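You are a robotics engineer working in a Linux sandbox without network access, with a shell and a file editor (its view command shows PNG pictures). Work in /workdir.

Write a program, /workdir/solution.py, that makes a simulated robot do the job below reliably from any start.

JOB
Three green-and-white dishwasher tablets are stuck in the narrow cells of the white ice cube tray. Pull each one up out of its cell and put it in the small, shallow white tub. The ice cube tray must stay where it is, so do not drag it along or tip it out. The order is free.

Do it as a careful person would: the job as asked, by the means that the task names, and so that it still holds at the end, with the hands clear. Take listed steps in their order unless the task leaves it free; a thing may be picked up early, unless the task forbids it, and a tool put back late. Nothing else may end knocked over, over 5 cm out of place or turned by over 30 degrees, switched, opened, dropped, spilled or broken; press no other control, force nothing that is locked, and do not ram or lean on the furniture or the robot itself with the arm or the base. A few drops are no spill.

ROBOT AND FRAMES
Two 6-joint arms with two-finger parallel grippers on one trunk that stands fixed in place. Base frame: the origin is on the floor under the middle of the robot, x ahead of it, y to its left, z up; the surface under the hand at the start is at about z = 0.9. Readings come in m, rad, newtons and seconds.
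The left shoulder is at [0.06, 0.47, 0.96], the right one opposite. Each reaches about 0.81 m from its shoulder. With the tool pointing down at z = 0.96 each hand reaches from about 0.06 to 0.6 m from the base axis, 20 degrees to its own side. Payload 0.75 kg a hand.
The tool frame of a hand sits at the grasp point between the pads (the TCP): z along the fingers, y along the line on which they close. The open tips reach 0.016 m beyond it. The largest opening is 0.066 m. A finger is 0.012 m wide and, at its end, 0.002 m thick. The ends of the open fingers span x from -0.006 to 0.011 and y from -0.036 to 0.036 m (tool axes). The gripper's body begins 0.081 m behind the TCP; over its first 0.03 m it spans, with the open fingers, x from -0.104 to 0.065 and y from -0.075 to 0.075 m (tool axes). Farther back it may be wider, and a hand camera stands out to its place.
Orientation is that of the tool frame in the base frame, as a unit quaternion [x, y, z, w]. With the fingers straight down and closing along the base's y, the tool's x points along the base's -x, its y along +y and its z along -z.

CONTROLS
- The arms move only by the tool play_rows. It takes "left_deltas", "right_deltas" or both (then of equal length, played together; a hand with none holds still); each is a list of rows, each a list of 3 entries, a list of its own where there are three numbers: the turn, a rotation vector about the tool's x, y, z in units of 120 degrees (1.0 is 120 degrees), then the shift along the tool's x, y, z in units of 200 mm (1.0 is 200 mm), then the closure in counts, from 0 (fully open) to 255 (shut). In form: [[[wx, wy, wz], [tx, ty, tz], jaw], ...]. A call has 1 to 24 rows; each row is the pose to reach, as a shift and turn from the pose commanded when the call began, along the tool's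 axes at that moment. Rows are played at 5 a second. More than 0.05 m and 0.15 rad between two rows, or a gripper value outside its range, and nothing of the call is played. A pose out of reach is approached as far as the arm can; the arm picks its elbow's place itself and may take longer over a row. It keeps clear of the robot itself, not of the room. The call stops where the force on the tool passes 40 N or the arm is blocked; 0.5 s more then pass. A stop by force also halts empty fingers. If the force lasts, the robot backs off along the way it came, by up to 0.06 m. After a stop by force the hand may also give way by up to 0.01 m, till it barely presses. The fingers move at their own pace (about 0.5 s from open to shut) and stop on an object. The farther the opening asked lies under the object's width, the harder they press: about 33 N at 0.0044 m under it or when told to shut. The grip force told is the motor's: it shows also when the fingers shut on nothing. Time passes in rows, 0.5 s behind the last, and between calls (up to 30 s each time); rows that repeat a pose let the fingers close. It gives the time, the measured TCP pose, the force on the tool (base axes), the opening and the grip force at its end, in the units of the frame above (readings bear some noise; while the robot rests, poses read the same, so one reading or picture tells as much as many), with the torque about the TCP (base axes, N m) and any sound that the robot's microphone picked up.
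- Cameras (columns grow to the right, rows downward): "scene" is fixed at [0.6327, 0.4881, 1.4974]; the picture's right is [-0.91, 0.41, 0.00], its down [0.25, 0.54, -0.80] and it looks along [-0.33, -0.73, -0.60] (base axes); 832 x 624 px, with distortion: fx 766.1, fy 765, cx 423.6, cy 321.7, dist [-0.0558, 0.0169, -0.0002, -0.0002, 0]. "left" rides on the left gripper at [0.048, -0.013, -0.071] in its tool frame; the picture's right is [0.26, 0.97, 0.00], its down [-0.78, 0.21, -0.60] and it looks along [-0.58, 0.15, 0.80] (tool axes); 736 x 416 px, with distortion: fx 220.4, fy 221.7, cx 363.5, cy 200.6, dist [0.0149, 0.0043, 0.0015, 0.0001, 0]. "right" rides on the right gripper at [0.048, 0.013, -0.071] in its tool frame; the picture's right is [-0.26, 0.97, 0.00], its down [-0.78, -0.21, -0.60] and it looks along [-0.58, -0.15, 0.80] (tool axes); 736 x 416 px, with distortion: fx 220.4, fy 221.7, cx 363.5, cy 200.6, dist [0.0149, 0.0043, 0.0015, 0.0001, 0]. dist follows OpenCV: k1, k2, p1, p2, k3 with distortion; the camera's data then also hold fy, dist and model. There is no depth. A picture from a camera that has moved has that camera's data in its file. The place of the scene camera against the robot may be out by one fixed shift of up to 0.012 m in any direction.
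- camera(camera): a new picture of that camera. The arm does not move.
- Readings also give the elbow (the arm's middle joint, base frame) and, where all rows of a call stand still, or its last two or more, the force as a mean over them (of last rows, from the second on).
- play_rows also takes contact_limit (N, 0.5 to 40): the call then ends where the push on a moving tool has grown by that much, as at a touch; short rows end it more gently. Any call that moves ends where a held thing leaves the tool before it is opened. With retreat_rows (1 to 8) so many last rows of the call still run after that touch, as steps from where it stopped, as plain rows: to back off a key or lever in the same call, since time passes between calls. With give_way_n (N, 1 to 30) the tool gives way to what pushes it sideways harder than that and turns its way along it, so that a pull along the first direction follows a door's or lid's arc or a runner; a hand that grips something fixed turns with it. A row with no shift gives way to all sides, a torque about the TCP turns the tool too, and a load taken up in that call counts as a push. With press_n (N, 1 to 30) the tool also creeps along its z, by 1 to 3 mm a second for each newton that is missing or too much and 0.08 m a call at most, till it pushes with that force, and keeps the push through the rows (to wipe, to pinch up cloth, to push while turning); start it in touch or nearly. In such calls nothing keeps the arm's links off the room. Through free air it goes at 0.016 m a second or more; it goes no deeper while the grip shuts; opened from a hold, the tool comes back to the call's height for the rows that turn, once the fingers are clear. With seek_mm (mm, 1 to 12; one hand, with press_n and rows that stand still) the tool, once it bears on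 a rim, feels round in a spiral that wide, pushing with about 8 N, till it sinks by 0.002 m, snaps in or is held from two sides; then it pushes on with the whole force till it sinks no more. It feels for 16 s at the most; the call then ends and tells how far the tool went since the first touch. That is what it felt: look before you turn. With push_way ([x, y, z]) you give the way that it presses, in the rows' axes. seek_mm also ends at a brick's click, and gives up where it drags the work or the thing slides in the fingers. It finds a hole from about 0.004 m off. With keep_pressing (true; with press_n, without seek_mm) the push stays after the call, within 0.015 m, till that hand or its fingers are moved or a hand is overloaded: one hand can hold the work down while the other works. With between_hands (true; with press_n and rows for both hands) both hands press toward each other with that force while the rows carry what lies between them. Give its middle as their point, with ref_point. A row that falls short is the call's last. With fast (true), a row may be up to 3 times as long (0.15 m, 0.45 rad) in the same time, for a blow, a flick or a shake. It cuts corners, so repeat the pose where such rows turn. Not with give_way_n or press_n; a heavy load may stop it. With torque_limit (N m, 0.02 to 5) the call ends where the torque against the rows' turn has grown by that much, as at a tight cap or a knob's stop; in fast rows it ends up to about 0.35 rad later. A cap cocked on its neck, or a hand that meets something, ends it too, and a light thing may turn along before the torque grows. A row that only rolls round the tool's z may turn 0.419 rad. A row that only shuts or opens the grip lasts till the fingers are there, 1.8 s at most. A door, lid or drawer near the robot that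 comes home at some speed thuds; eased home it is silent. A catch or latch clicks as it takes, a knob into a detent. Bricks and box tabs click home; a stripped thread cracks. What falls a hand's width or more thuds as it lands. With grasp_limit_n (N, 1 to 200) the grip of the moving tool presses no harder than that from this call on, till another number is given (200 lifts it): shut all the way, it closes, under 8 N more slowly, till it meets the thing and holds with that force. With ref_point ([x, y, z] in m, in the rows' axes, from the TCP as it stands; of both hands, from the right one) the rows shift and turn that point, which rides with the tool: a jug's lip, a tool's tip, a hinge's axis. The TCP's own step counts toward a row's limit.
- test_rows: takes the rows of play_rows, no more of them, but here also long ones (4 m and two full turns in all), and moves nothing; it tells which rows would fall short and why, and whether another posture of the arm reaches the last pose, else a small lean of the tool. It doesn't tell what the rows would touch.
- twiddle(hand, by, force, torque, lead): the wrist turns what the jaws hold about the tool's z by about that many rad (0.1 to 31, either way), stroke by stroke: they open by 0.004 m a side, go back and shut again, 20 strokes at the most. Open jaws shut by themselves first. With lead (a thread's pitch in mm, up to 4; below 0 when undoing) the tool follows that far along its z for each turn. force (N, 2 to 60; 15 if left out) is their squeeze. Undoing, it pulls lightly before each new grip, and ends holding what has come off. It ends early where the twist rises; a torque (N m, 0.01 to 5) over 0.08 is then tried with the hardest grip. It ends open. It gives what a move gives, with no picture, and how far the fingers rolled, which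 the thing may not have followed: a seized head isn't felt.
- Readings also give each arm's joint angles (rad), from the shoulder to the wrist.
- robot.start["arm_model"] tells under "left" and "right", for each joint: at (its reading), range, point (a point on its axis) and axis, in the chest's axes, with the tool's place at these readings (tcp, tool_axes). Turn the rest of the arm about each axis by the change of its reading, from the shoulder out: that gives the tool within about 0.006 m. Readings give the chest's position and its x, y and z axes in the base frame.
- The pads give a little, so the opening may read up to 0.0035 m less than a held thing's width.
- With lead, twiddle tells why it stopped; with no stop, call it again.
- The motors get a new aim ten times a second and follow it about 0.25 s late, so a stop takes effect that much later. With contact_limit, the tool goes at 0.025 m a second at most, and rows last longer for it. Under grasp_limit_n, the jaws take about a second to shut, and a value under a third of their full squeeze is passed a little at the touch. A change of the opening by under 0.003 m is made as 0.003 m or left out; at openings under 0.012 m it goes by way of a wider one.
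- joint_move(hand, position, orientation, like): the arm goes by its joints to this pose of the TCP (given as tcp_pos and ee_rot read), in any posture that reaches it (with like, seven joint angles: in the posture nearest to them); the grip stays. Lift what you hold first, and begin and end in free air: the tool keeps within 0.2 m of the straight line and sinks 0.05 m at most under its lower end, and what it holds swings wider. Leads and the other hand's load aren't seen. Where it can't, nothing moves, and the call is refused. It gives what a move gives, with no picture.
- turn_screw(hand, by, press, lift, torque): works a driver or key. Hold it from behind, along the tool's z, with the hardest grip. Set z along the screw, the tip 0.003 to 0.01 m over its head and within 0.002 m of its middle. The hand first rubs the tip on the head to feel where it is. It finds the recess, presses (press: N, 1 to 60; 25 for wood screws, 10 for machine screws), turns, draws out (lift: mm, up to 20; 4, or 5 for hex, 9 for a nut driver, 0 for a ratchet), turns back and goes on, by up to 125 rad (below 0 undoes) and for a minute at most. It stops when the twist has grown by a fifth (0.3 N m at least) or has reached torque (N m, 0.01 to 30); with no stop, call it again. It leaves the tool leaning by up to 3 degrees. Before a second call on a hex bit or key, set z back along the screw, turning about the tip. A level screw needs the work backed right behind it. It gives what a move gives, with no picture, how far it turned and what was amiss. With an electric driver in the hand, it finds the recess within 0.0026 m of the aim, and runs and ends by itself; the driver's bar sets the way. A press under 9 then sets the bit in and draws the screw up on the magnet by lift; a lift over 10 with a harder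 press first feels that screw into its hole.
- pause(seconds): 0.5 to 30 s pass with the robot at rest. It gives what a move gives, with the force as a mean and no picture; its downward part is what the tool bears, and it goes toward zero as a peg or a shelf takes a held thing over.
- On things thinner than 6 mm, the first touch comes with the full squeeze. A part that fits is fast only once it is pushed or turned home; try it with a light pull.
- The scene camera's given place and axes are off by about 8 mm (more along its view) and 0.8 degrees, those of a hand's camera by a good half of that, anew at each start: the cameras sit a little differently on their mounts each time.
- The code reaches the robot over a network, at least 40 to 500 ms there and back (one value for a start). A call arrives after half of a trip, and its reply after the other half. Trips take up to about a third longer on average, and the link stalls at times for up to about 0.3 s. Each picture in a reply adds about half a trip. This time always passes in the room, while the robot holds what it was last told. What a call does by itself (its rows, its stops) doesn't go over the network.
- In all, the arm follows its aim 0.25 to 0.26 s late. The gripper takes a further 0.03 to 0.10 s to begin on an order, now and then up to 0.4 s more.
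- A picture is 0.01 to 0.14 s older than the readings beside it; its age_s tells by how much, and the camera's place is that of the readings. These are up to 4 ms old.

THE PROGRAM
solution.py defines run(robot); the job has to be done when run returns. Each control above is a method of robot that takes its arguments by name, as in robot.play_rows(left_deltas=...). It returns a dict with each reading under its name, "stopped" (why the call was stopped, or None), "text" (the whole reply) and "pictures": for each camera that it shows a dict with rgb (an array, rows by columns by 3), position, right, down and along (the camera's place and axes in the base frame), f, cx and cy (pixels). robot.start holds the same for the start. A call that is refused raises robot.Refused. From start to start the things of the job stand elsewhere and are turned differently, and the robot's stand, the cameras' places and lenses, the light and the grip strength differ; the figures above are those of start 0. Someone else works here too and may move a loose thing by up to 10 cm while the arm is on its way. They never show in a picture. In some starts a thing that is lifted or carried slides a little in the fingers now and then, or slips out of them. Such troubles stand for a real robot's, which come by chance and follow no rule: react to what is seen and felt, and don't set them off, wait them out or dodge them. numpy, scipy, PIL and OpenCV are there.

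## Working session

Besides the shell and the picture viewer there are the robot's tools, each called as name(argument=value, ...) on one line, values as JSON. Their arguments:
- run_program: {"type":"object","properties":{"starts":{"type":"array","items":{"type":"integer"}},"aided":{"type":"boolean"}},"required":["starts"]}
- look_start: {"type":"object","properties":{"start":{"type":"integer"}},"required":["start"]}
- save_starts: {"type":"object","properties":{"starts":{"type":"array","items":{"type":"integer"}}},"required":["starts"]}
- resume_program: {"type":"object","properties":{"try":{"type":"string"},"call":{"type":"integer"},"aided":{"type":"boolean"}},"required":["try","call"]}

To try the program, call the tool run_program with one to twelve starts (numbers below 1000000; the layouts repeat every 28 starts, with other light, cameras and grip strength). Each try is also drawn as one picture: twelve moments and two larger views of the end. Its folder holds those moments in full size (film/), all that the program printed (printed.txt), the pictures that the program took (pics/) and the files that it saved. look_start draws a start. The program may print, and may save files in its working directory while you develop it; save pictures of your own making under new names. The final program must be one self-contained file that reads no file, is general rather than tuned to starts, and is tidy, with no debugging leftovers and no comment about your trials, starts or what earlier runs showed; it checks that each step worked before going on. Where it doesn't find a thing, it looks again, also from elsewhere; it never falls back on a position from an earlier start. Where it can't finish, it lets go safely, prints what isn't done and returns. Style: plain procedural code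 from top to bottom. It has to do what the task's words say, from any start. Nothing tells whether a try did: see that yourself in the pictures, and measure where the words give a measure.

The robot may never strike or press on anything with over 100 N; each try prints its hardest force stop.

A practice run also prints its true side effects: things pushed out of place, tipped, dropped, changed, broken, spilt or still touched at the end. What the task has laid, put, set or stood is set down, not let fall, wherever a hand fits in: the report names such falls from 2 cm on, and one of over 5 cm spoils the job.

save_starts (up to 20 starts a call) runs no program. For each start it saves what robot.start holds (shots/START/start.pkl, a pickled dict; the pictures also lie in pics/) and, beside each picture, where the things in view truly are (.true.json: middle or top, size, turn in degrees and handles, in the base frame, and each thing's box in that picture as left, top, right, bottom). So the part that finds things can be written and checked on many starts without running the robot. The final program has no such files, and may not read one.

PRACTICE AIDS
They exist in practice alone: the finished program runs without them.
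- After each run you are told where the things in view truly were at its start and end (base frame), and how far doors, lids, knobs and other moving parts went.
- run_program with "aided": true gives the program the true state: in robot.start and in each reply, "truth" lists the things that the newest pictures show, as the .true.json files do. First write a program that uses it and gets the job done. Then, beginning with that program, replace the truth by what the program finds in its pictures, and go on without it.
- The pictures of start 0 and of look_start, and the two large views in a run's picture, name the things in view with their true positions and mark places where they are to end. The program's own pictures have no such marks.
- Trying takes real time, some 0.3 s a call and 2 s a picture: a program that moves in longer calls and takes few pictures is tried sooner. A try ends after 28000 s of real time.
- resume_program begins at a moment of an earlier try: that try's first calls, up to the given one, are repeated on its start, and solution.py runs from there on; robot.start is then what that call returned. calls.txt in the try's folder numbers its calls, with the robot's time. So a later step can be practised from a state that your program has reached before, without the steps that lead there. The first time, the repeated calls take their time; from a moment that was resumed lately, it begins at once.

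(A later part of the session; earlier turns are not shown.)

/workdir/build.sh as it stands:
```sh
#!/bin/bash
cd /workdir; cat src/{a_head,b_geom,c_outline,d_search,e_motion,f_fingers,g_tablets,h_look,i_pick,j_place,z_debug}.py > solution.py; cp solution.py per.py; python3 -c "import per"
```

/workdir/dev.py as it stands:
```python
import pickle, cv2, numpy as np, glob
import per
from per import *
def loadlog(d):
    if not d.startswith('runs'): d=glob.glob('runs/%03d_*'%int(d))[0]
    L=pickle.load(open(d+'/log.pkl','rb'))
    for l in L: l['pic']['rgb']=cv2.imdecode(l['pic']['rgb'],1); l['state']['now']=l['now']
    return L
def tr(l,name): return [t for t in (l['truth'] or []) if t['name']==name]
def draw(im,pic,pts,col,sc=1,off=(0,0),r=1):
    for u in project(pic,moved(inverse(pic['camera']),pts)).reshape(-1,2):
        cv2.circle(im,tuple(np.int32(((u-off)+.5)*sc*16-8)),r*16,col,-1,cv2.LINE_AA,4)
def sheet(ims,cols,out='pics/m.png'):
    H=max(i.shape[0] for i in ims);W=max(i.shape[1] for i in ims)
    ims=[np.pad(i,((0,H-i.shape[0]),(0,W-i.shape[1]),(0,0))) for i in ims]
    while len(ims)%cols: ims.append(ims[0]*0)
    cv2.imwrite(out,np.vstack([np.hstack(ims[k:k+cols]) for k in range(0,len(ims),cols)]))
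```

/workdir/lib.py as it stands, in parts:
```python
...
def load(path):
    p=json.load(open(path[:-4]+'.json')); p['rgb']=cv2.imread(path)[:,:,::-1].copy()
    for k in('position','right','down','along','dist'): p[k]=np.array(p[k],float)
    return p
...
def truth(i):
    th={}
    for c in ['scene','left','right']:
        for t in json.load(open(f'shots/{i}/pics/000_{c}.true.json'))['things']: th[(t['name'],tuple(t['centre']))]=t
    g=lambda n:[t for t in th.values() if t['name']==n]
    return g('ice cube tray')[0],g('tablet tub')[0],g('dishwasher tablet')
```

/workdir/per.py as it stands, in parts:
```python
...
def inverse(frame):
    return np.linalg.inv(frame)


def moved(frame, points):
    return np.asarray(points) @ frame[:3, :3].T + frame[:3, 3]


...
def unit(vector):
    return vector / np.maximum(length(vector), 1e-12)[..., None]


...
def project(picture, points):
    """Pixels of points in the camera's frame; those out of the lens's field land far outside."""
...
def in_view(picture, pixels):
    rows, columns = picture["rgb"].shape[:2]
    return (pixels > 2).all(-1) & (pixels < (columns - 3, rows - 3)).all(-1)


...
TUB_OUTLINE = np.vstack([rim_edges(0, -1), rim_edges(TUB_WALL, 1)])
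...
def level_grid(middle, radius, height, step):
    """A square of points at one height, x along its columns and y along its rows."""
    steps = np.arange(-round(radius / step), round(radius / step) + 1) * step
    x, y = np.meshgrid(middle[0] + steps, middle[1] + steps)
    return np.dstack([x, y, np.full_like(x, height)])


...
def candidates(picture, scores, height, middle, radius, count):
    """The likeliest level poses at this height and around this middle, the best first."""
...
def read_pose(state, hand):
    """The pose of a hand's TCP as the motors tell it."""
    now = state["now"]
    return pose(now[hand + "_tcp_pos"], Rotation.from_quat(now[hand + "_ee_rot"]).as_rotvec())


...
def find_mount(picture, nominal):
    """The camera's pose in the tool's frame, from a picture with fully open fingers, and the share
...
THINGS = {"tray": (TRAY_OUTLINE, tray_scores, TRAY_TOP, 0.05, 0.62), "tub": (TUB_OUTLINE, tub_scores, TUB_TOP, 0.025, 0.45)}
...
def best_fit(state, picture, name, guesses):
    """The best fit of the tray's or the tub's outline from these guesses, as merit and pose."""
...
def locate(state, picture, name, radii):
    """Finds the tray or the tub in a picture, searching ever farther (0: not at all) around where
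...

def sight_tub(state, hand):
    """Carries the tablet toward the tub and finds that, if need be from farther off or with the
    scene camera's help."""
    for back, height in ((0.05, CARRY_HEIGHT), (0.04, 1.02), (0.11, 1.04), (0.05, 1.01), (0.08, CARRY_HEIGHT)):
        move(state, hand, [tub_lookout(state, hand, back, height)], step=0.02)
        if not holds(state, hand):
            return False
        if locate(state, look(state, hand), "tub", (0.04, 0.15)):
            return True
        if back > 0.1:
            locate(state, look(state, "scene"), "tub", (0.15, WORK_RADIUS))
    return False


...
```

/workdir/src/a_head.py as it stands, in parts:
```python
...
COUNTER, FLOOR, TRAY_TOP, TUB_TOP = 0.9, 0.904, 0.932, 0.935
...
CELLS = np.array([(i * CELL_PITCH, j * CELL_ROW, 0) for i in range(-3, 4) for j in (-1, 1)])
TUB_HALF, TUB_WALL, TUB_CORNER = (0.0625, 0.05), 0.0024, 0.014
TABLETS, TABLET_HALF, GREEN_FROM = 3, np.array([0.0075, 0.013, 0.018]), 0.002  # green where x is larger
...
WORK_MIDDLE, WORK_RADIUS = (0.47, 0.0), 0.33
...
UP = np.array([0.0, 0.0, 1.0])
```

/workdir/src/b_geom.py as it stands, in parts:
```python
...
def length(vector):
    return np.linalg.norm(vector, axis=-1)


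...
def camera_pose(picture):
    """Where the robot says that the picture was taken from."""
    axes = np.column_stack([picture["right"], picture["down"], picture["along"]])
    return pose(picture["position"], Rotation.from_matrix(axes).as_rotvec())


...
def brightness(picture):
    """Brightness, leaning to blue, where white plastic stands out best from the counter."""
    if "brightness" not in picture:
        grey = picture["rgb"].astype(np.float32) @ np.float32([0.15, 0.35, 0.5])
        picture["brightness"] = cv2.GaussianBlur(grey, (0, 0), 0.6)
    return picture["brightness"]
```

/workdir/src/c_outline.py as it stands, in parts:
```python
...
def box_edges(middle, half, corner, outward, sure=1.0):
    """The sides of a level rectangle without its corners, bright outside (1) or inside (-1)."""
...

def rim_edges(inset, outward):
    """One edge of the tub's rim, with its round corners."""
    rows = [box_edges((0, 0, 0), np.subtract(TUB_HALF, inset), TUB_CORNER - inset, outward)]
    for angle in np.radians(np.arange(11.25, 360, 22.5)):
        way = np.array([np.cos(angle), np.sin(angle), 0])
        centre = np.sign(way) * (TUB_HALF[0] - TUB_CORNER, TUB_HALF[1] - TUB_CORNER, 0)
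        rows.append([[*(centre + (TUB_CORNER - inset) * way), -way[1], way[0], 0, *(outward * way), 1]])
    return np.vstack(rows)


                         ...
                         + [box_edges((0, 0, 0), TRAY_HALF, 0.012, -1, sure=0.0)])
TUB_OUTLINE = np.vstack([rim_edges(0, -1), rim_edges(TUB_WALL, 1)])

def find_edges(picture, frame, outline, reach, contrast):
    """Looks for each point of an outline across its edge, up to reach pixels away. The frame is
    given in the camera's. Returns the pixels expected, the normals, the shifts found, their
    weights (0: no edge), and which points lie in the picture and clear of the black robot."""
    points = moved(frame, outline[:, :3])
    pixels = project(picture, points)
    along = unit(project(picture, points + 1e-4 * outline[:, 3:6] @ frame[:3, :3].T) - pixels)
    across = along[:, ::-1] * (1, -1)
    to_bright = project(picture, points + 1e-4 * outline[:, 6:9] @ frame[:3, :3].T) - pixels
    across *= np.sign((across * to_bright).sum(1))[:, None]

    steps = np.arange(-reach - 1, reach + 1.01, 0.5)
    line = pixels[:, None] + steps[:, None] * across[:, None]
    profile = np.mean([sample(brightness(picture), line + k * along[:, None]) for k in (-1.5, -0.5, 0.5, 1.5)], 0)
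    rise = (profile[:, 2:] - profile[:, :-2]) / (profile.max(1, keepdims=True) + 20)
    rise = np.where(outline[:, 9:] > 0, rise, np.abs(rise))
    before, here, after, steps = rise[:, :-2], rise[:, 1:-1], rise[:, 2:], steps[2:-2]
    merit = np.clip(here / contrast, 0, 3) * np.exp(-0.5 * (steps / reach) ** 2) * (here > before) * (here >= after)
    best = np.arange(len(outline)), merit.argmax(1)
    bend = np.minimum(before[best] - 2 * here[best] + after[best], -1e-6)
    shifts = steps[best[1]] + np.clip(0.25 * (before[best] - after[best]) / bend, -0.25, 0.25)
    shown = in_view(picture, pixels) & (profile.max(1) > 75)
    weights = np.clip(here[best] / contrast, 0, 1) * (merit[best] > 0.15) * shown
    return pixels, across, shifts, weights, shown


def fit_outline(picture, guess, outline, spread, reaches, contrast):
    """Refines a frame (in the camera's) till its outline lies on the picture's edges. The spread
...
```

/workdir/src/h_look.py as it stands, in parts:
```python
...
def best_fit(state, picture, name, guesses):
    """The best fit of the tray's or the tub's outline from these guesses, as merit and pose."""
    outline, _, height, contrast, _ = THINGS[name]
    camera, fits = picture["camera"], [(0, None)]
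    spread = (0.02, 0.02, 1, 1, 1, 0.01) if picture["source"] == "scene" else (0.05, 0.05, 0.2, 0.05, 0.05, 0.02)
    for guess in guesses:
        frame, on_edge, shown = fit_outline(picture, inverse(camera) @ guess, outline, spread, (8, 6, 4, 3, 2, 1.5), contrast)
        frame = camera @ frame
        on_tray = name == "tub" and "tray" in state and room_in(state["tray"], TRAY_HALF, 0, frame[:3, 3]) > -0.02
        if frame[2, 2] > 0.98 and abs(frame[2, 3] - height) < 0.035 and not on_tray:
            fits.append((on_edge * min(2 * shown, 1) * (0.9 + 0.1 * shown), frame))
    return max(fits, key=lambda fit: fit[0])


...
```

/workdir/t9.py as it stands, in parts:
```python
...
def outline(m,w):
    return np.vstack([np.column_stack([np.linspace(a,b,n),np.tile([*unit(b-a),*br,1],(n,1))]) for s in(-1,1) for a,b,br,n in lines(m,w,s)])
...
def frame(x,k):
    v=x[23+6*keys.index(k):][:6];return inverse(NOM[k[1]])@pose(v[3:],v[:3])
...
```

View /workdir/pics/m.png

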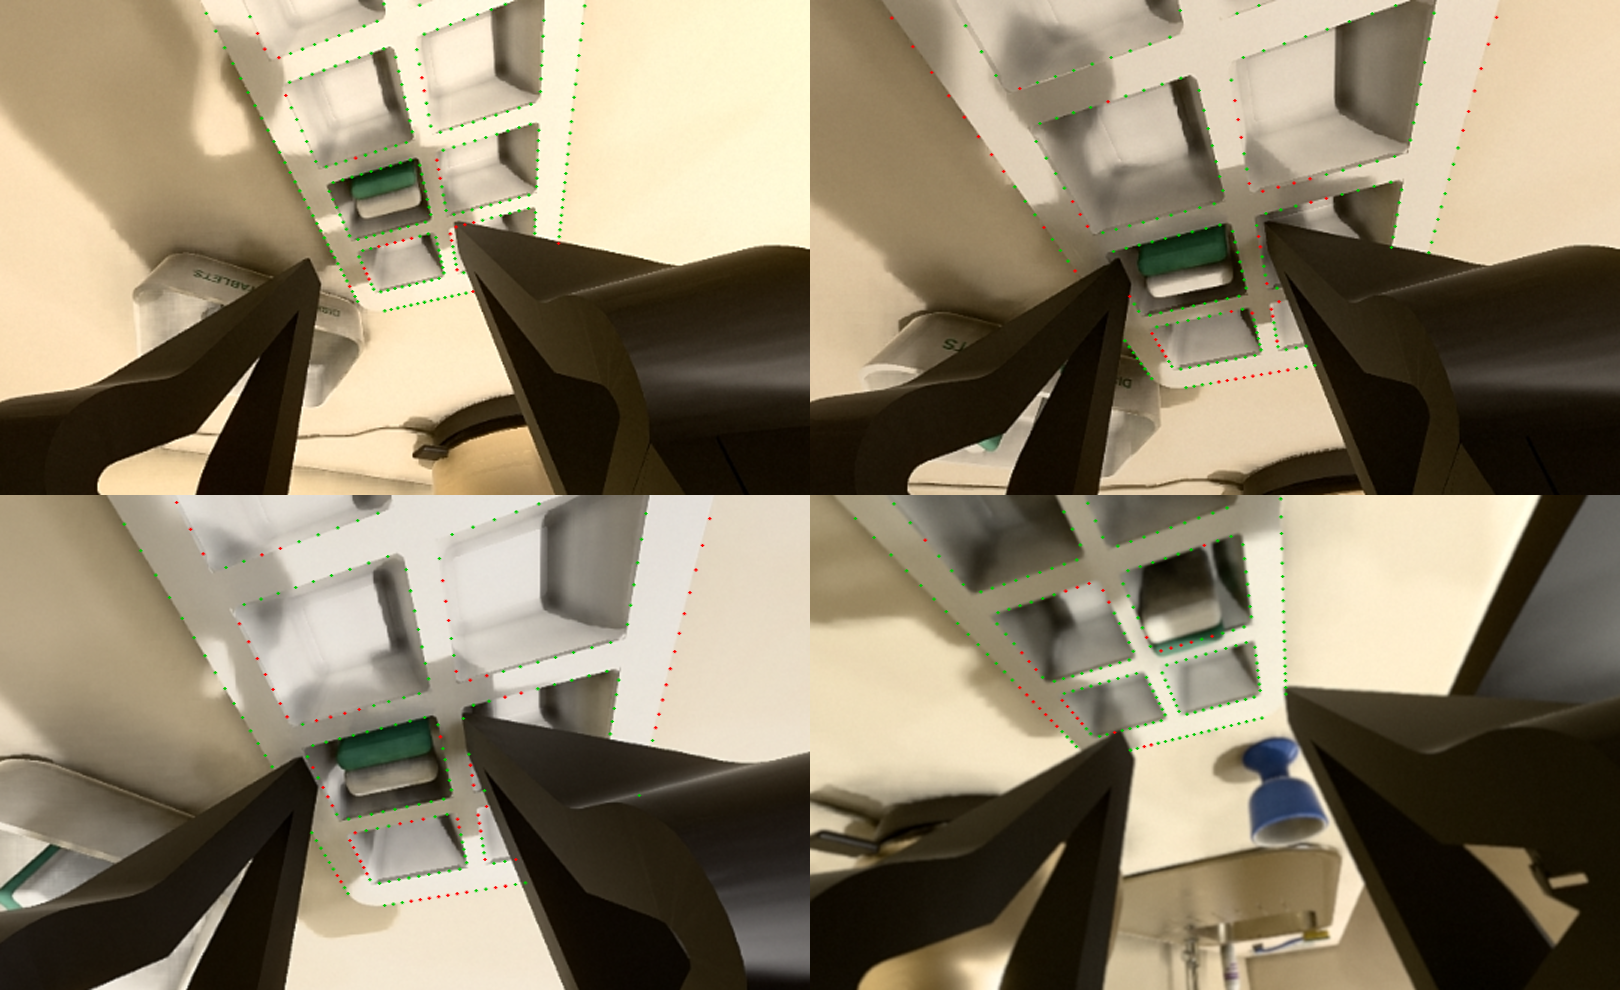

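View /workdir/pics/m2.png

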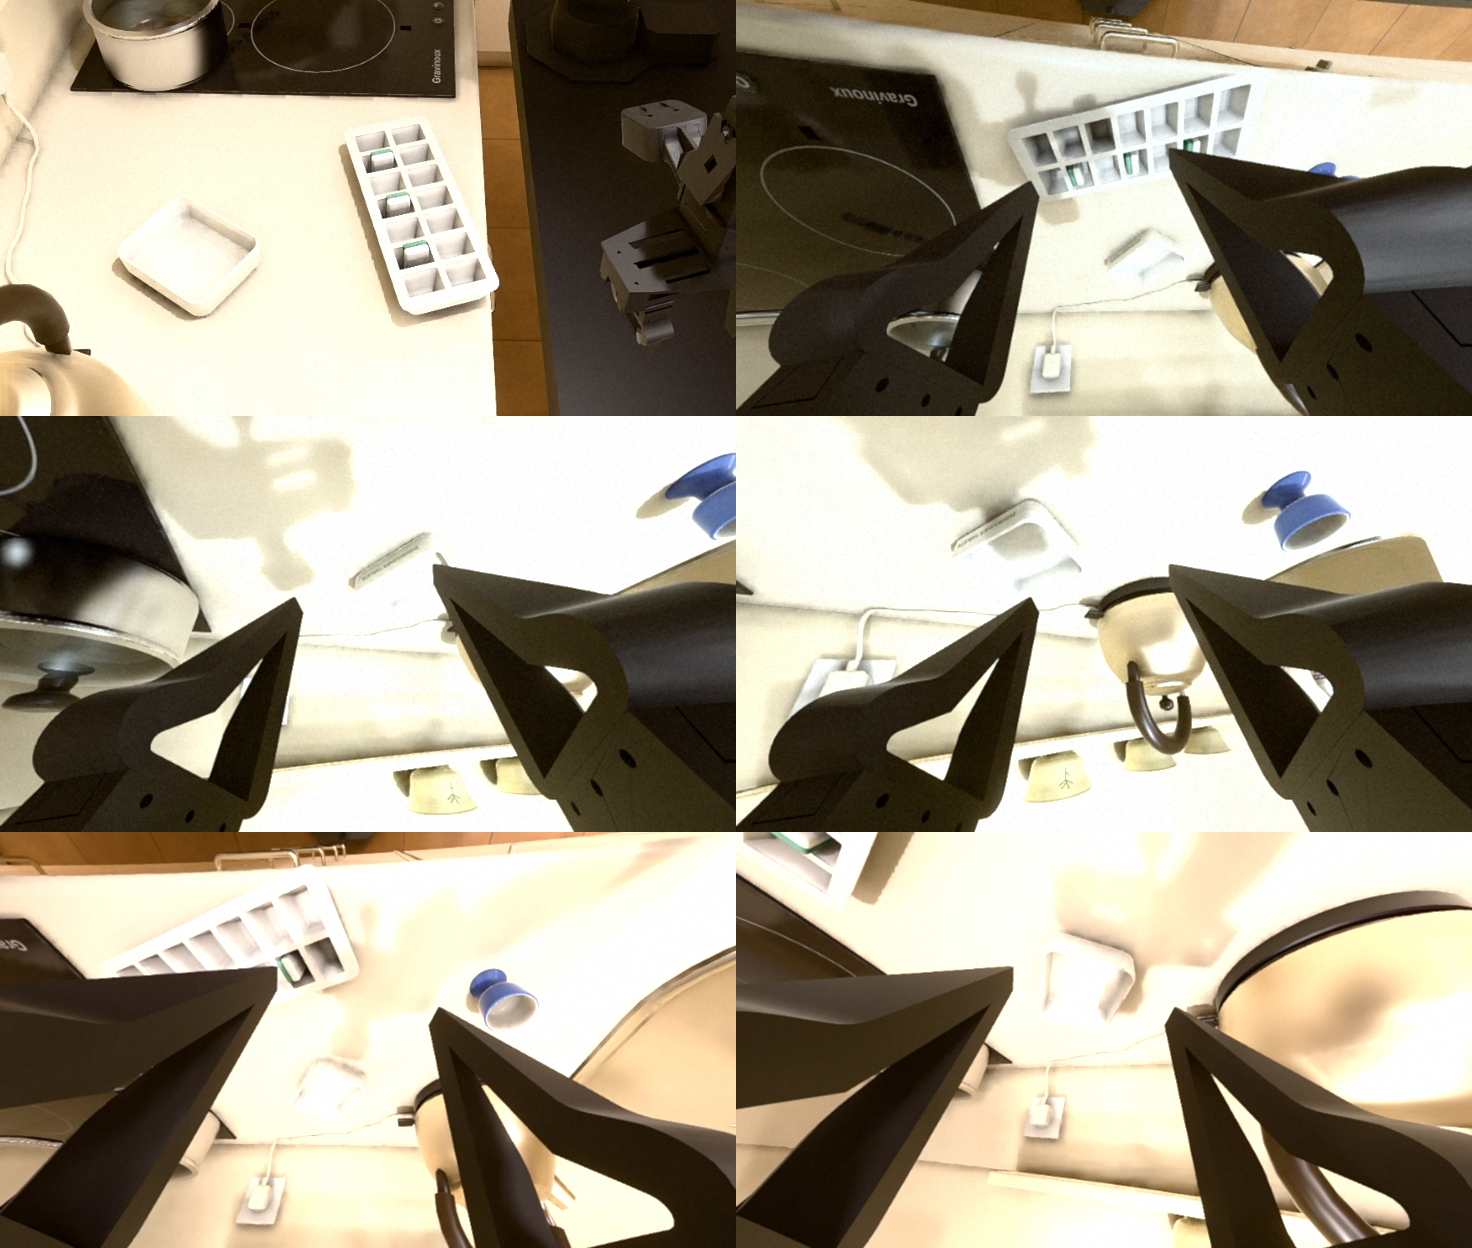

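```bash
cd /workdir && cat > t16.py <<'EOF'
from dev import *
L=loadlog('runs/008_start5');ims=[]
for i,(x,y,s) in [(0,(190,455,200)),(3,(280,125,170)),(5,(350,150,170))]:
    im=cv2.resize(cv2.getRectSubPix(L[i]['pic']['rgb'],(s,s),(x,y)),(440,440),interpolation=cv2.INTER_CUBIC).astype(np.float32)
    st=lambda a,lo,hi:np.dstack([np.uint8(np.clip((a-lo)/(hi-lo),0,1)*255)]*3)
    ims+=[np.uint8(im[:,:,::-1]),st(im[...,0],200,255),st(im[...,2],180,255),st(im[...,2]-im[...,0],-45,5)]
sheet(ims,4)
EOF
python3 t16.py
```

```text
(no output)
```

View /workdir/pics/m.png

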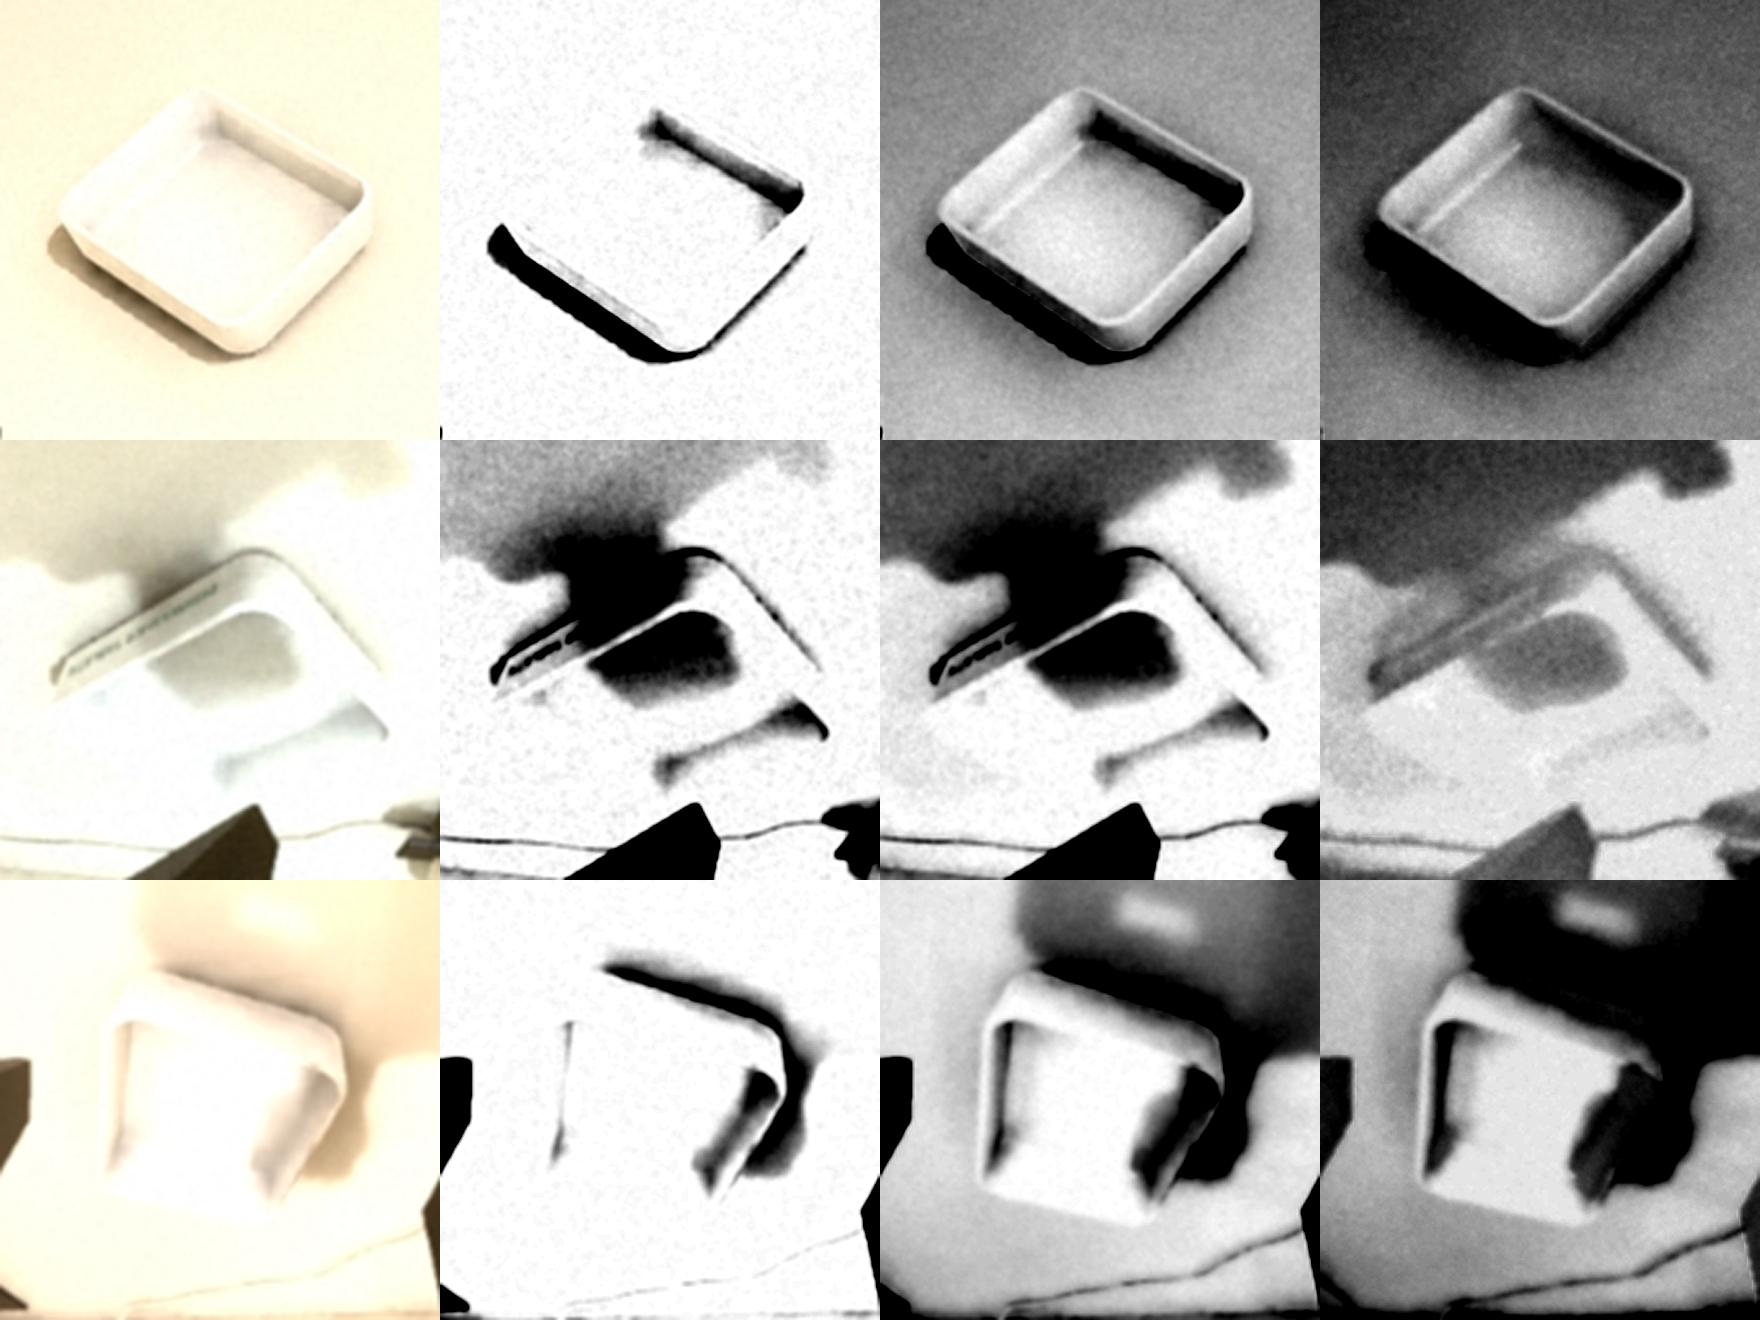

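```bash
cd /workdir && cat > t17.py <<'EOF'
from dev import *
# rectified rim / base profiles from good hand pictures
ims=[];D=[]
for d in ['007_start11']+['008_start%d'%k for k in (0,1,2,3,4,6,7,8,9)]:
    L=loadlog('runs/'+d)
    for i,l in enumerate(L):
        if l['tag'] in('sight_tub','line_up','deliver'): D.append((d,i,l))
print(len(D))
for d,i,l in D:
    if l['tag']=='deliver' and len(ims)<20 and (i<12 or i>25):
        p=l['pic'];st=l['state'];ok=locate(st,p,'tub',(0.04,))
        g=moved(st['tub'],level_grid((0,0),0.085,0,0.0005))[30:-30]
        im=cv2.remap(p['rgb'][:,:,::-1].copy(),project(p,moved(inverse(p['camera']),g)).astype(np.float32),None,cv2.INTER_CUBIC)
        for q in TUB_OUTLINE[::2,:2]: im[int(round(q[1]/.0005))+140,int(round(q[0]/.0005))+170]=(0,0,255)
        cv2.putText(im,d[4:]+' %d %s'%(i,per.TXT[-1].split()[-1]),(5,15),0,0.5,(255,0,0),1);ims.append(im)
sheet(ims,5)
EOF
python3 t17.py
```

```text
85
```

View /workdir/pics/m.png

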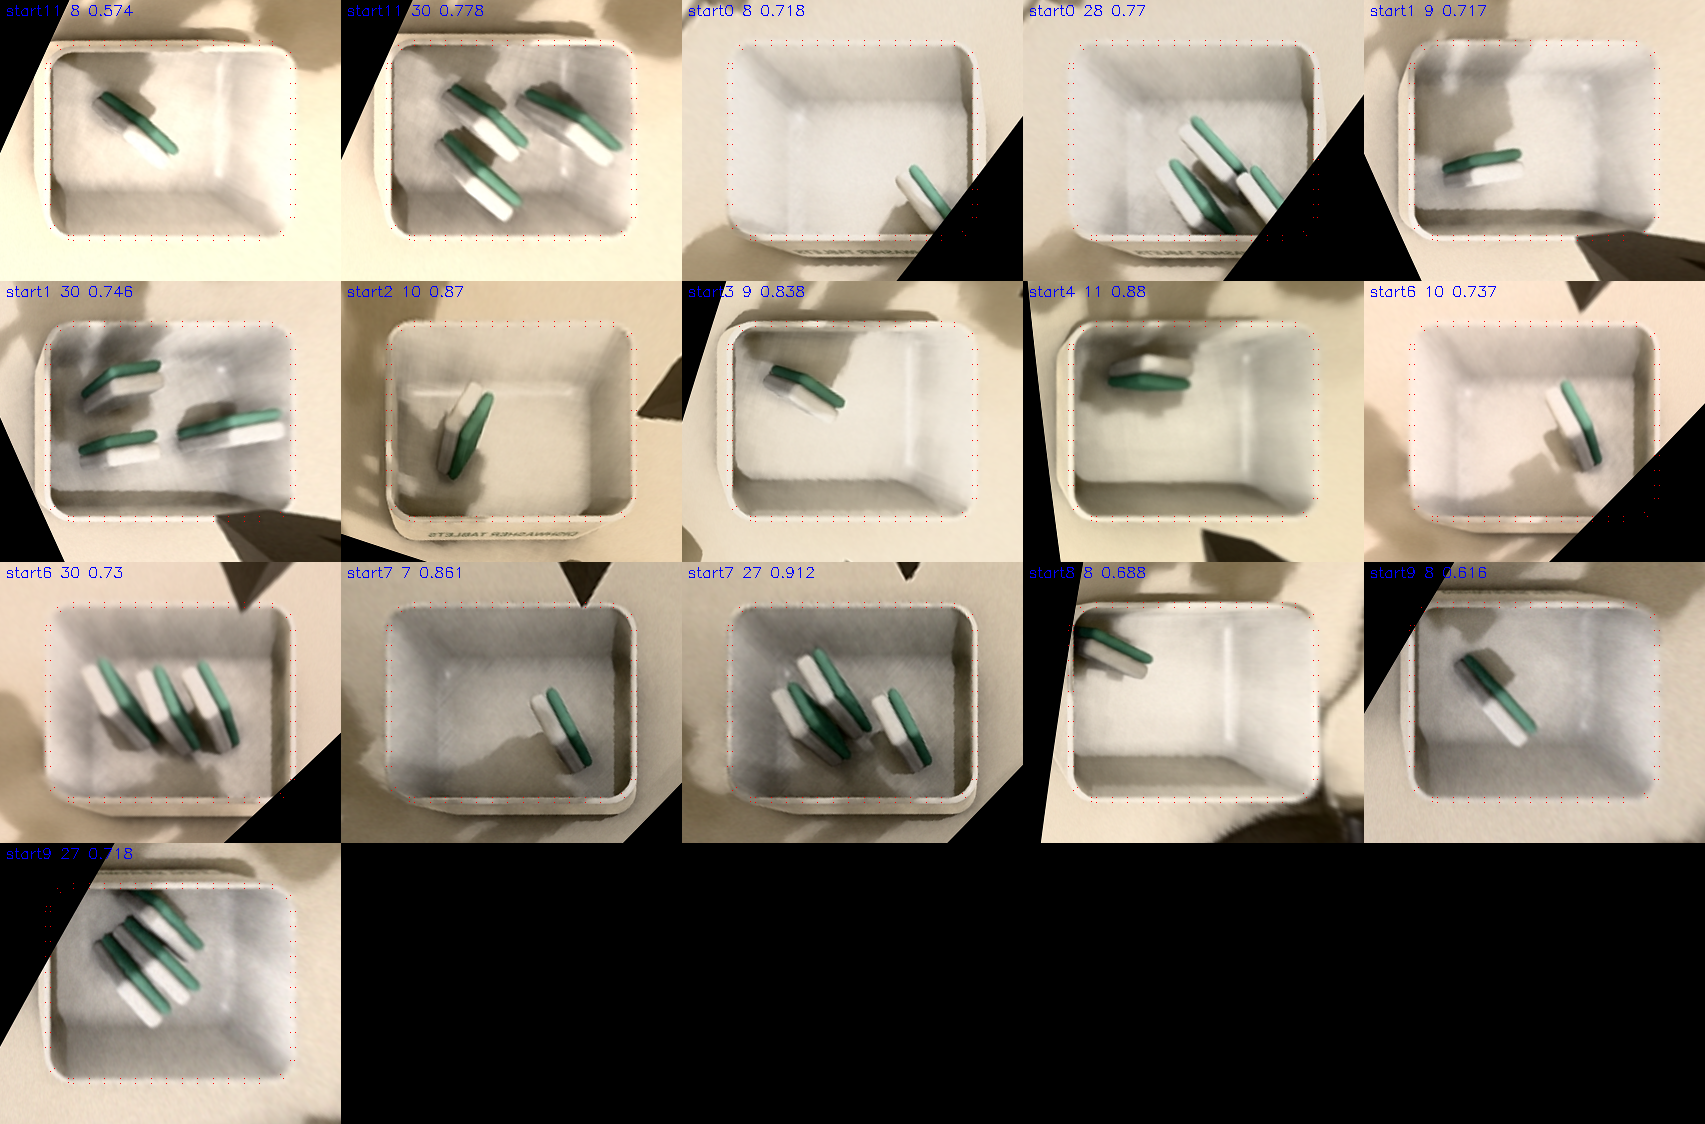

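```bash
cd /workdir && python3 - <<'EOF'
s=open('src/c_outline.py').read()
s=s.replace('''def rim_edges(inset, outward):
    """One edge of the tub's rim, with its round corners."""
    rows = [box_edges((0, 0, 0), np.subtract(TUB_HALF, inset), TUB_CORNER - inset, outward)]
    for angle in np.radians(np.arange(11.25, 360, 22.5)):
        way = np.array([np.cos(angle), np.sin(angle), 0])
        centre = np.sign(way) * (TUB_HALF[0] - TUB_CORNER, TUB_HALF[1] - TUB_CORNER, 0)
''','''def tub_edges(inset, outward, level=0.0):
    """An edge that runs all round the tub, with its round corners."""
    rows = [box_edges((0, 0, level), np.subtract(TUB_HALF, inset), TUB_CORNER - inset, outward)]
    for angle in np.radians(np.arange(11.25, 360, 22.5)):
        way = np.array([np.cos(angle), np.sin(angle), 0])
        centre = np.sign(way) * (TUB_HALF[0] - TUB_CORNER, TUB_HALF[1] - TUB_CORNER, 0) + level * UP
''')
s=s.replace("np.vstack([rim_edges(0, -1), rim_edges(TUB_WALL, 1)])","np.vstack([tub_edges(0, -1), tub_edges(TUB_WALL, 1), tub_edges(TUB_TAPER, -1, COUNTER - TUB_TOP)])")
s=s.replace('''    shown = in_view(picture, pixels) & (profile.max(1) > 75)
''','''    facing = (outline[:, 2] >= 0) | ((unit(points) * (outline[:, 6:9] @ frame[:3, :3].T)).sum(1) > 0.2)
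    shown = in_view(picture, pixels) & facing & (profile.max(1) > 55)
''')
s=s.replace("weights (0: no edge), and which points lie in the picture and clear of the black robot.","weights (0: no edge), and which points are shown: in the picture, clear of the black robot and,\n    if they lie under the top face, on the camera's side.")
open('src/c_outline.py','w').write(s)
s=open('src/a_head.py').read()
s=s.replace("TUB_HALF, TUB_WALL, TUB_CORNER = (0.0625, 0.05), 0.0024, 0.014","TUB_HALF, TUB_WALL, TUB_CORNER, TUB_TAPER = (0.0625, 0.05), 0.0024, 0.014, 0.002")
open('src/a_head.py','w').write(s)
s=open('src/h_look.py').read()
s=s.replace("min(2 * shown, 1)","min(4 * shown, 1)")
open('src/h_look.py','w').write(s)
EOF
./build.sh; cat > t18.py <<'EOF'
from dev import *
D=[]
for d in ['007_start11']+['008_start%d'%k for k in (0,1,2,3,4,6,7,8,9)]:
    for i,l in enumerate(loadlog('runs/'+d)):
        if l['tag'] in('sight_tub','deliver'):
            p=l['pic'];st=l['state']
            if locate(st,p,'tub',(0.04,)): D.append((p,inverse(p['camera'])@st['tub']))
pickle.dump(D,open('/tmp/tubs.pkl','wb'))
print(len(D))
def ev(wall=.0024,corner=.014,taper=.002,lev=-.035,hy=.05,part=None):
    per.TUB_CORNER=corner;per.TUB_HALF=(.0625,hy)
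    parts=[tub_edges(0,-1),tub_edges(wall,1),tub_edges(taper,-1,lev)];ol=np.vstack(parts);r=[]
    for p,F in D:
        G=fit_outline(p,F,ol,(.05,.05,.2,.05,.05,.02),(3,2,1.5),0.025)[0];o=[]
        for q in parts:
            _,_,sh,w,shown=find_edges(p,G,q,2,0.025);o.append((w*np.exp(-sh**2)).sum()/max(shown.sum(),1))
        r.append(o)
    return (np.mean(r,0)*100).round(1)
for w in(.0016,.002,.0024,.0028):print('wall',w,ev(wall=w))
for c in(.010,.012,.014,.016):print('corner',c,ev(corner=c))
for c in(0,.001,.002,.003,.004,.005):print('taper',c,ev(taper=c),ev(taper=c,lev=-.032))
for c in(.049,.0495,.05,.0505,.051):print('hy',c,ev(hy=c))
EOF
python3 t18.py
```

```text
55
wall 0.0016 [48.8 40.1 45.1]
wall 0.002 [46.2 53.5 41.5]
wall 0.0024 [52.9 60.7 37.7]
wall 0.0028 [60.7 65.1 33.3]
corner 0.01 [48.4 56.3 41.5]
corner 0.012 [51.4 58.6 38.8]
corner 0.014 [52.9 60.7 37.7]
corner 0.016 [53.  59.7 39.2]
taper 0 [56.4 61.7  1.6] [54.1 61.1 20.1]
taper 0.001 [53.2 61.1 21.8] [52.8 60.5 35.4]
taper 0.002 [52.9 60.7 37.7] [52.6 61.4 52.9]
taper 0.003 [52.5 61.1 59.5] [54.8 61.9 72.7]
taper 0.004 [54.8 61.6 75.9] [55.9 59.3 50.4]
taper 0.005 [55.4 59.9 45. ] [55.2 60.9 25.9]
hy 0.049 [51.9 62.3 44.2]
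hy 0.0495 [52.6 61.5 40.8]
hy 0.05 [52.9 60.7 37.7]
hy 0.0505 [53.2 58.9 36.2]
hy 0.051 [53.  57.8 34.8]
```

```bash
cd /workdir && cat > t18.py <<'EOF'
from dev import *
D=pickle.load(open('/tmp/tubs.pkl','rb'))
def ev(wall=.003,corner=.015,taper=.0038,lev=-.035,hy=.05,con=0.025):
    per.TUB_CORNER=corner;per.TUB_HALF=(.0625,hy)
    parts=[tub_edges(0,-1),tub_edges(wall,1),tub_edges(taper,-1,lev)];ol=np.vstack(parts);r=[]
    for p,F in D:
        G=fit_outline(p,F,ol,(.05,.05,.2,.05,.05,.02),(3,2,1.5),con)[0];o=[]
        for q in parts:
            _,_,sh,w,shown=find_edges(p,G,q,2,con);o.append((w*np.exp(-sh**2)).sum()/max(shown.sum(),1))
        r.append(o)
    return (np.mean(r,0)*100).round(1)
for w in(.0028,.003,.0032,.0035,.0038):print('wall',w,ev(wall=w))
for c in(.013,.014,.015,.016,.017):print('corner',c,ev(corner=c))
for c in(.003,.0035,.004,.0045):print('taper',c,ev(taper=c),ev(taper=c,lev=-.0335))
for c in(.049,.0495,.05,.0505):print('hy',c,ev(hy=c))
for wts in([.15,.35,.5],[0,0,1],[0,.2,.8],[-.3,0,1.3],[-.3,.3,1]):
    for p,F in D: p['brightness']=cv2.GaussianBlur(p['rgb'].astype(np.float32)@np.float32(wts),(0,0),0.6)
    print(wts,ev())
EOF
python3 t18.py
```

```text
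wall 0.0028 [62.5 67.5 68. ]
wall 0.003 [63.6 68.3 64.3]
wall 0.0032 [63.4 65.5 64. ]
wall 0.0035 [60.6 57.4 64.5]
wall 0.0038 [60.2 44.5 63.4]
corner 0.013 [62.3 65.5 67.2]
corner 0.014 [63.7 67.1 66.3]
corner 0.015 [63.6 68.3 64.3]
corner 0.016 [62.5 67.7 67.2]
corner 0.017 [61.6 65.7 69. ]
taper 0.003 [63.2 67.5 43.8] [63.1 67.7 54.6]
taper 0.0035 [63.2 67.8 55.9] [64.2 68.5 67.3]
taper 0.004 [64.1 68.5 68.9] [64.3 69.5 66.9]
taper 0.0045 [64.  69.2 66.4] [63.2 69.4 56.5]
hy 0.049 [60.9 65.2 51.7]
hy 0.0495 [63.1 67.3 62. ]
hy 0.05 [63.6 68.3 64.3]
hy 0.0505 [63.8 67.6 68.6]
[0.15, 0.35, 0.5] [63.6 68.3 64.3]
[0, 0, 1] [70.9 67.3 63.5]
[0, 0.2, 0.8] [68.8 67.7 63.6]
[-0.3, 0, 1.3] [74.8 66.4 63.3]
[-0.3, 0.3, 1] [72.4 67.  63.2]
```

```bash
cd /workdir && sed -i 's/(0.0625, 0.05), 0.0024, 0.014, 0.002/(0.0625, 0.05), 0.003, 0.015, 0.0042/' src/a_head.py && python3 - <<'EOF'
s=open('src/b_geom.py').read()
s=s.replace('''    """Brightness, leaning to blue, where white plastic stands out best from the counter."""''','''    """Brightness in blue, less some red: so white plastic stands out best from a cream counter."""''')
s=s.replace("grey = picture[\"rgb\"].astype(np.float32) @ np.float32([0.15, 0.35, 0.5])","grey = np.maximum(picture[\"rgb\"].astype(np.float32) @ np.float32([-0.25, 0.15, 1.1]), 0)")
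open('src/b_geom.py','w').write(s)
EOF
./build.sh; cat > t19.py <<'EOF'
from dev import *
from lib import load, truth
import sys
def both(st,p,name,mid,rad,true):
    _,sc,h,_,_=THINGS[name];fits=[best_fit(st,p,name,[g]) for g in candidates(p,sc,h,mid,rad,6)]
    good=[(m,k) for k,(m,F) in enumerate(fits) if F is not None and length(F[:2,3]-true)<(0.04 if name=='tub' else 0.06)];bad=[m for m,F in fits if F is not None and length(F[:2,3]-true)>=(0.04 if name=='tub' else 0.06)]
    return '%.2f(k%d)/%.2f'%(*max(good,default=(0,9),key=lambda g:round(g[0],1)),max(bad,default=0))
for i in range(28):
    p=load(f'shots/{i}/pics/000_scene.png'); tr_,tb,tabs=truth(i); p['camera']=camera_pose(p);p['source']='scene'
    st={};locate(st|{'source':None},p.copy(),'tray',(WORK_RADIUS,))
    st={'source':None};a=both(st,p,'tray',WORK_MIDDLE,WORK_RADIUS,tr_['centre'][:2]);locate(st,p,'tray',(WORK_RADIUS,))
    print(i,a,both(st,p,'tub',WORK_MIDDLE,WORK_RADIUS,tb['centre'][:2]),end=' | ' if i%4<3 else '\n')
L=loadlog('runs/008_start5')
for l in L: print(l['cam'],both(l['state'],l['pic'],'tub',WORK_MIDDLE,WORK_RADIUS,np.array([.567,.024])))
for d in ['007_start11']+['008_start%d'%k for k in (0,1,2,3,4,6,7,8,9)]:
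    L=loadlog('runs/'+d);print(d,[both(l['state'],l['pic'],'tub',l['state']['tub'][:2,3],0.15,l['state']['tub'][:2,3]) for l in L if l['tag'] in('sight_tub','line_up')][:6])
    print('   tray',[round(float(best_fit(l['state'],l['pic'],'tray',[l['state']['tray']])[0]),2) for l in L if l['tag'] in('sight_tablet','pull_out') and l['state']['jaw'][l['cam']]>0][:14],
      'mount',[round(float(find_mount(l['pic'],inverse(read_pose(l['state'],l['cam']))@camera_pose(l['pic']))[1]),2) for l in L if l['cam']!='scene' and l['state']['jaw'][l['cam']]==0][:5])
EOF
python3 t19.py
```

```text
0 0.89(k0)/0.43 0.66(k1)/0.26 | 1 0.96(k0)/0.85 0.69(k0)/0.49 | 2 0.98(k0)/0.36 0.71(k0)/0.00 | 3 0.81(k0)/0.67 0.64(k0)/0.48
4 0.95(k0)/0.26 0.86(k0)/0.00 | 5 0.85(k0)/0.00 0.70(k5)/0.00 | 6 0.96(k0)/0.00 0.91(k1)/0.00 | 7 0.98(k0)/0.71 0.85(k0)/0.00
8 0.92(k0)/0.00 0.85(k0)/0.20 | 9 0.96(k0)/0.81 0.78(k0)/0.26 | 10 0.90(k0)/0.24 0.67(k1)/0.00 | 11 0.89(k0)/0.75 0.77(k0)/0.22
12 0.99(k0)/0.27 0.71(k1)/0.00 | 13 0.98(k0)/0.25 0.85(k0)/0.15 | 14 1.00(k0)/0.31 0.73(k0)/0.00 | 15 0.92(k0)/0.28 0.72(k0)/0.00
16 0.93(k0)/0.71 0.91(k0)/0.00 | 17 0.92(k0)/0.00 0.75(k2)/0.42 | 18 0.92(k0)/0.00 0.72(k0)/0.00 | 19 0.97(k0)/0.00 0.79(k0)/0.31
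20 0.98(k0)/0.00 0.83(k0)/0.00 | 21 0.98(k0)/0.24 0.88(k2)/0.00 | 22 0.96(k0)/0.26 0.80(k0)/0.00 | 23 0.95(k0)/0.28 0.57(k5)/0.00
24 0.95(k0)/0.00 0.87(k0)/0.00 | 25 0.93(k0)/0.67 0.89(k0)/0.38 | 26 0.99(k0)/0.00 0.78(k1)/0.00 | 27 0.93(k0)/0.47 0.84(k0)/0.00
scene 0.73(k1)/0.53
right 0.00(k9)/0.00
right 0.00(k9)/0.30
right 0.00(k9)/0.39
left 0.00(k9)/0.00
left 0.45(k1)/0.40
left 0.00(k9)/0.56
007_start11 ['0.79(k0)/0.51', '0.76(k0)/0.61', '0.66(k0)/0.36', '0.53(k0)/0.50', '0.63(k0)/0.26', '0.72(k0)/0.00']
   tray [0.88, 0.84, 0.81, 0.87, 0.89, 0.9, 0.89, 0.9, 0.91, 0.91, 0.91, 0.86, 0.91] mount [0.59, 0.52, 0.56, 0.52, 0.59]
008_start0 ['0.53(k0)/0.31', '0.58(k0)/0.28', '0.64(k0)/0.34', '0.76(k0)/0.33', '0.63(k0)/0.21', '0.65(k0)/0.19']
   tray [0.88, 0.85, 0.86, 0.82, 0.86, 0.85, 0.85, 0.84, 0.83, 0.87, 0.82, 0.87, 0.86, 0.87] mount [0.59, 0.59, 0.44, 0.41, 0.22]
008_start1 ['0.76(k0)/0.57', '0.59(k0)/0.34', '0.76(k0)/0.52', '0.77(k0)/0.37', '0.77(k0)/0.46', '0.18(k5)/0.40']
   tray [0.86, 0.8, 0.81, 0.81, 0.85, 0.86, 0.84, 0.81, 0.83, 0.83, 0.85, 0.92, 0.89, 0.81] mount [0.59, 0.59, 0.59, 0.59, 0.37]
008_start2 ['0.70(k0)/0.48', '0.81(k0)/0.19', '0.79(k0)/0.00', '0.77(k0)/0.22']
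   tray [0.87, 0.87, 0.88, 0.87, 0.85, 0.86, 0.88, 0.89, 0.89, 0.89, 0.86, 0.87, 0.84, 0.74] mount [0.59, 0.59, 0.22, 0.59, 0.22]
008_start3 ['0.70(k0)/0.17', '0.61(k0)/0.30', '0.52(k0)/0.15', '0.61(k0)/0.25']
   tray [0.81, 0.79, 0.76, 0.73, 0.78, 0.79, 0.78, 0.77, 0.74, 0.76, 0.78, 0.65, 0.77, 0.76] mount [0.41, 0.59, 0.44, 0.52, 0.56]
008_start4 ['0.67(k0)/0.32', '0.73(k1)/0.39', '0.56(k1)/0.34', '0.76(k1)/0.25', '0.49(k0)/0.40']
   tray [0.85, 0.77, 0.74, 0.75, 0.74, 0.74, 0.88, 0.85, 0.87, 0.86, 0.85, 0.81, 0.82, 0.8] mount [0.44, 0.59, 0.59, 0.59, 0.59]
008_start6 ['0.73(k0)/0.49', '0.67(k0)/0.20', '0.71(k0)/0.59', '0.64(k0)/0.26', '0.72(k0)/0.50', '0.76(k0)/0.27']
   tray [0.86, 0.86, 0.83, 0.81, 0.82, 0.79, 0.88, 0.83, 0.75, 0.74, 0.69, 0.89, 0.8, 0.7] mount [0.3, 0.52, 0.56, 0.56, 0.48]
008_start7 ['0.81(k0)/0.45', '0.79(k0)/0.50', '0.86(k0)/0.49', '0.69(k0)/0.43', '0.89(k0)/0.38', '0.72(k0)/0.51']
   tray [0.93, 0.85, 0.88, 0.94, 0.89, 0.89, 0.88, 0.86, 0.94, 0.9, 0.89, 0.9, 0.87] mount [0.44, 0.56, 0.37, 0.52, 0.56]
008_start8 ['0.61(k0)/0.19', '0.64(k0)/0.54', '0.61(k0)/0.36', '0.54(k0)/0.64', '0.66(k0)/0.22', '0.62(k5)/0.32']
   tray [0.89, 0.89, 0.85, 0.89, 0.91, 0.89, 0.88, 0.85, 0.89, 0.89, 0.88] mount [0.59, 0.59, 0.59, 0.59, 0.59]
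008_start9 ['0.60(k0)/0.26', '0.49(k1)/0.51', '0.52(k0)/0.29', '0.73(k0)/0.29', '0.80(k0)/0.28', '0.49(k0)/0.27']
   tray [0.86, 0.84, 0.79, 0.87, 0.88, 0.87, 0.85, 0.86, 0.87, 0.83, 0.79, 0.78, 0.4] mount [0.59, 0.44, 0.56, 0.19, 0.59]
```

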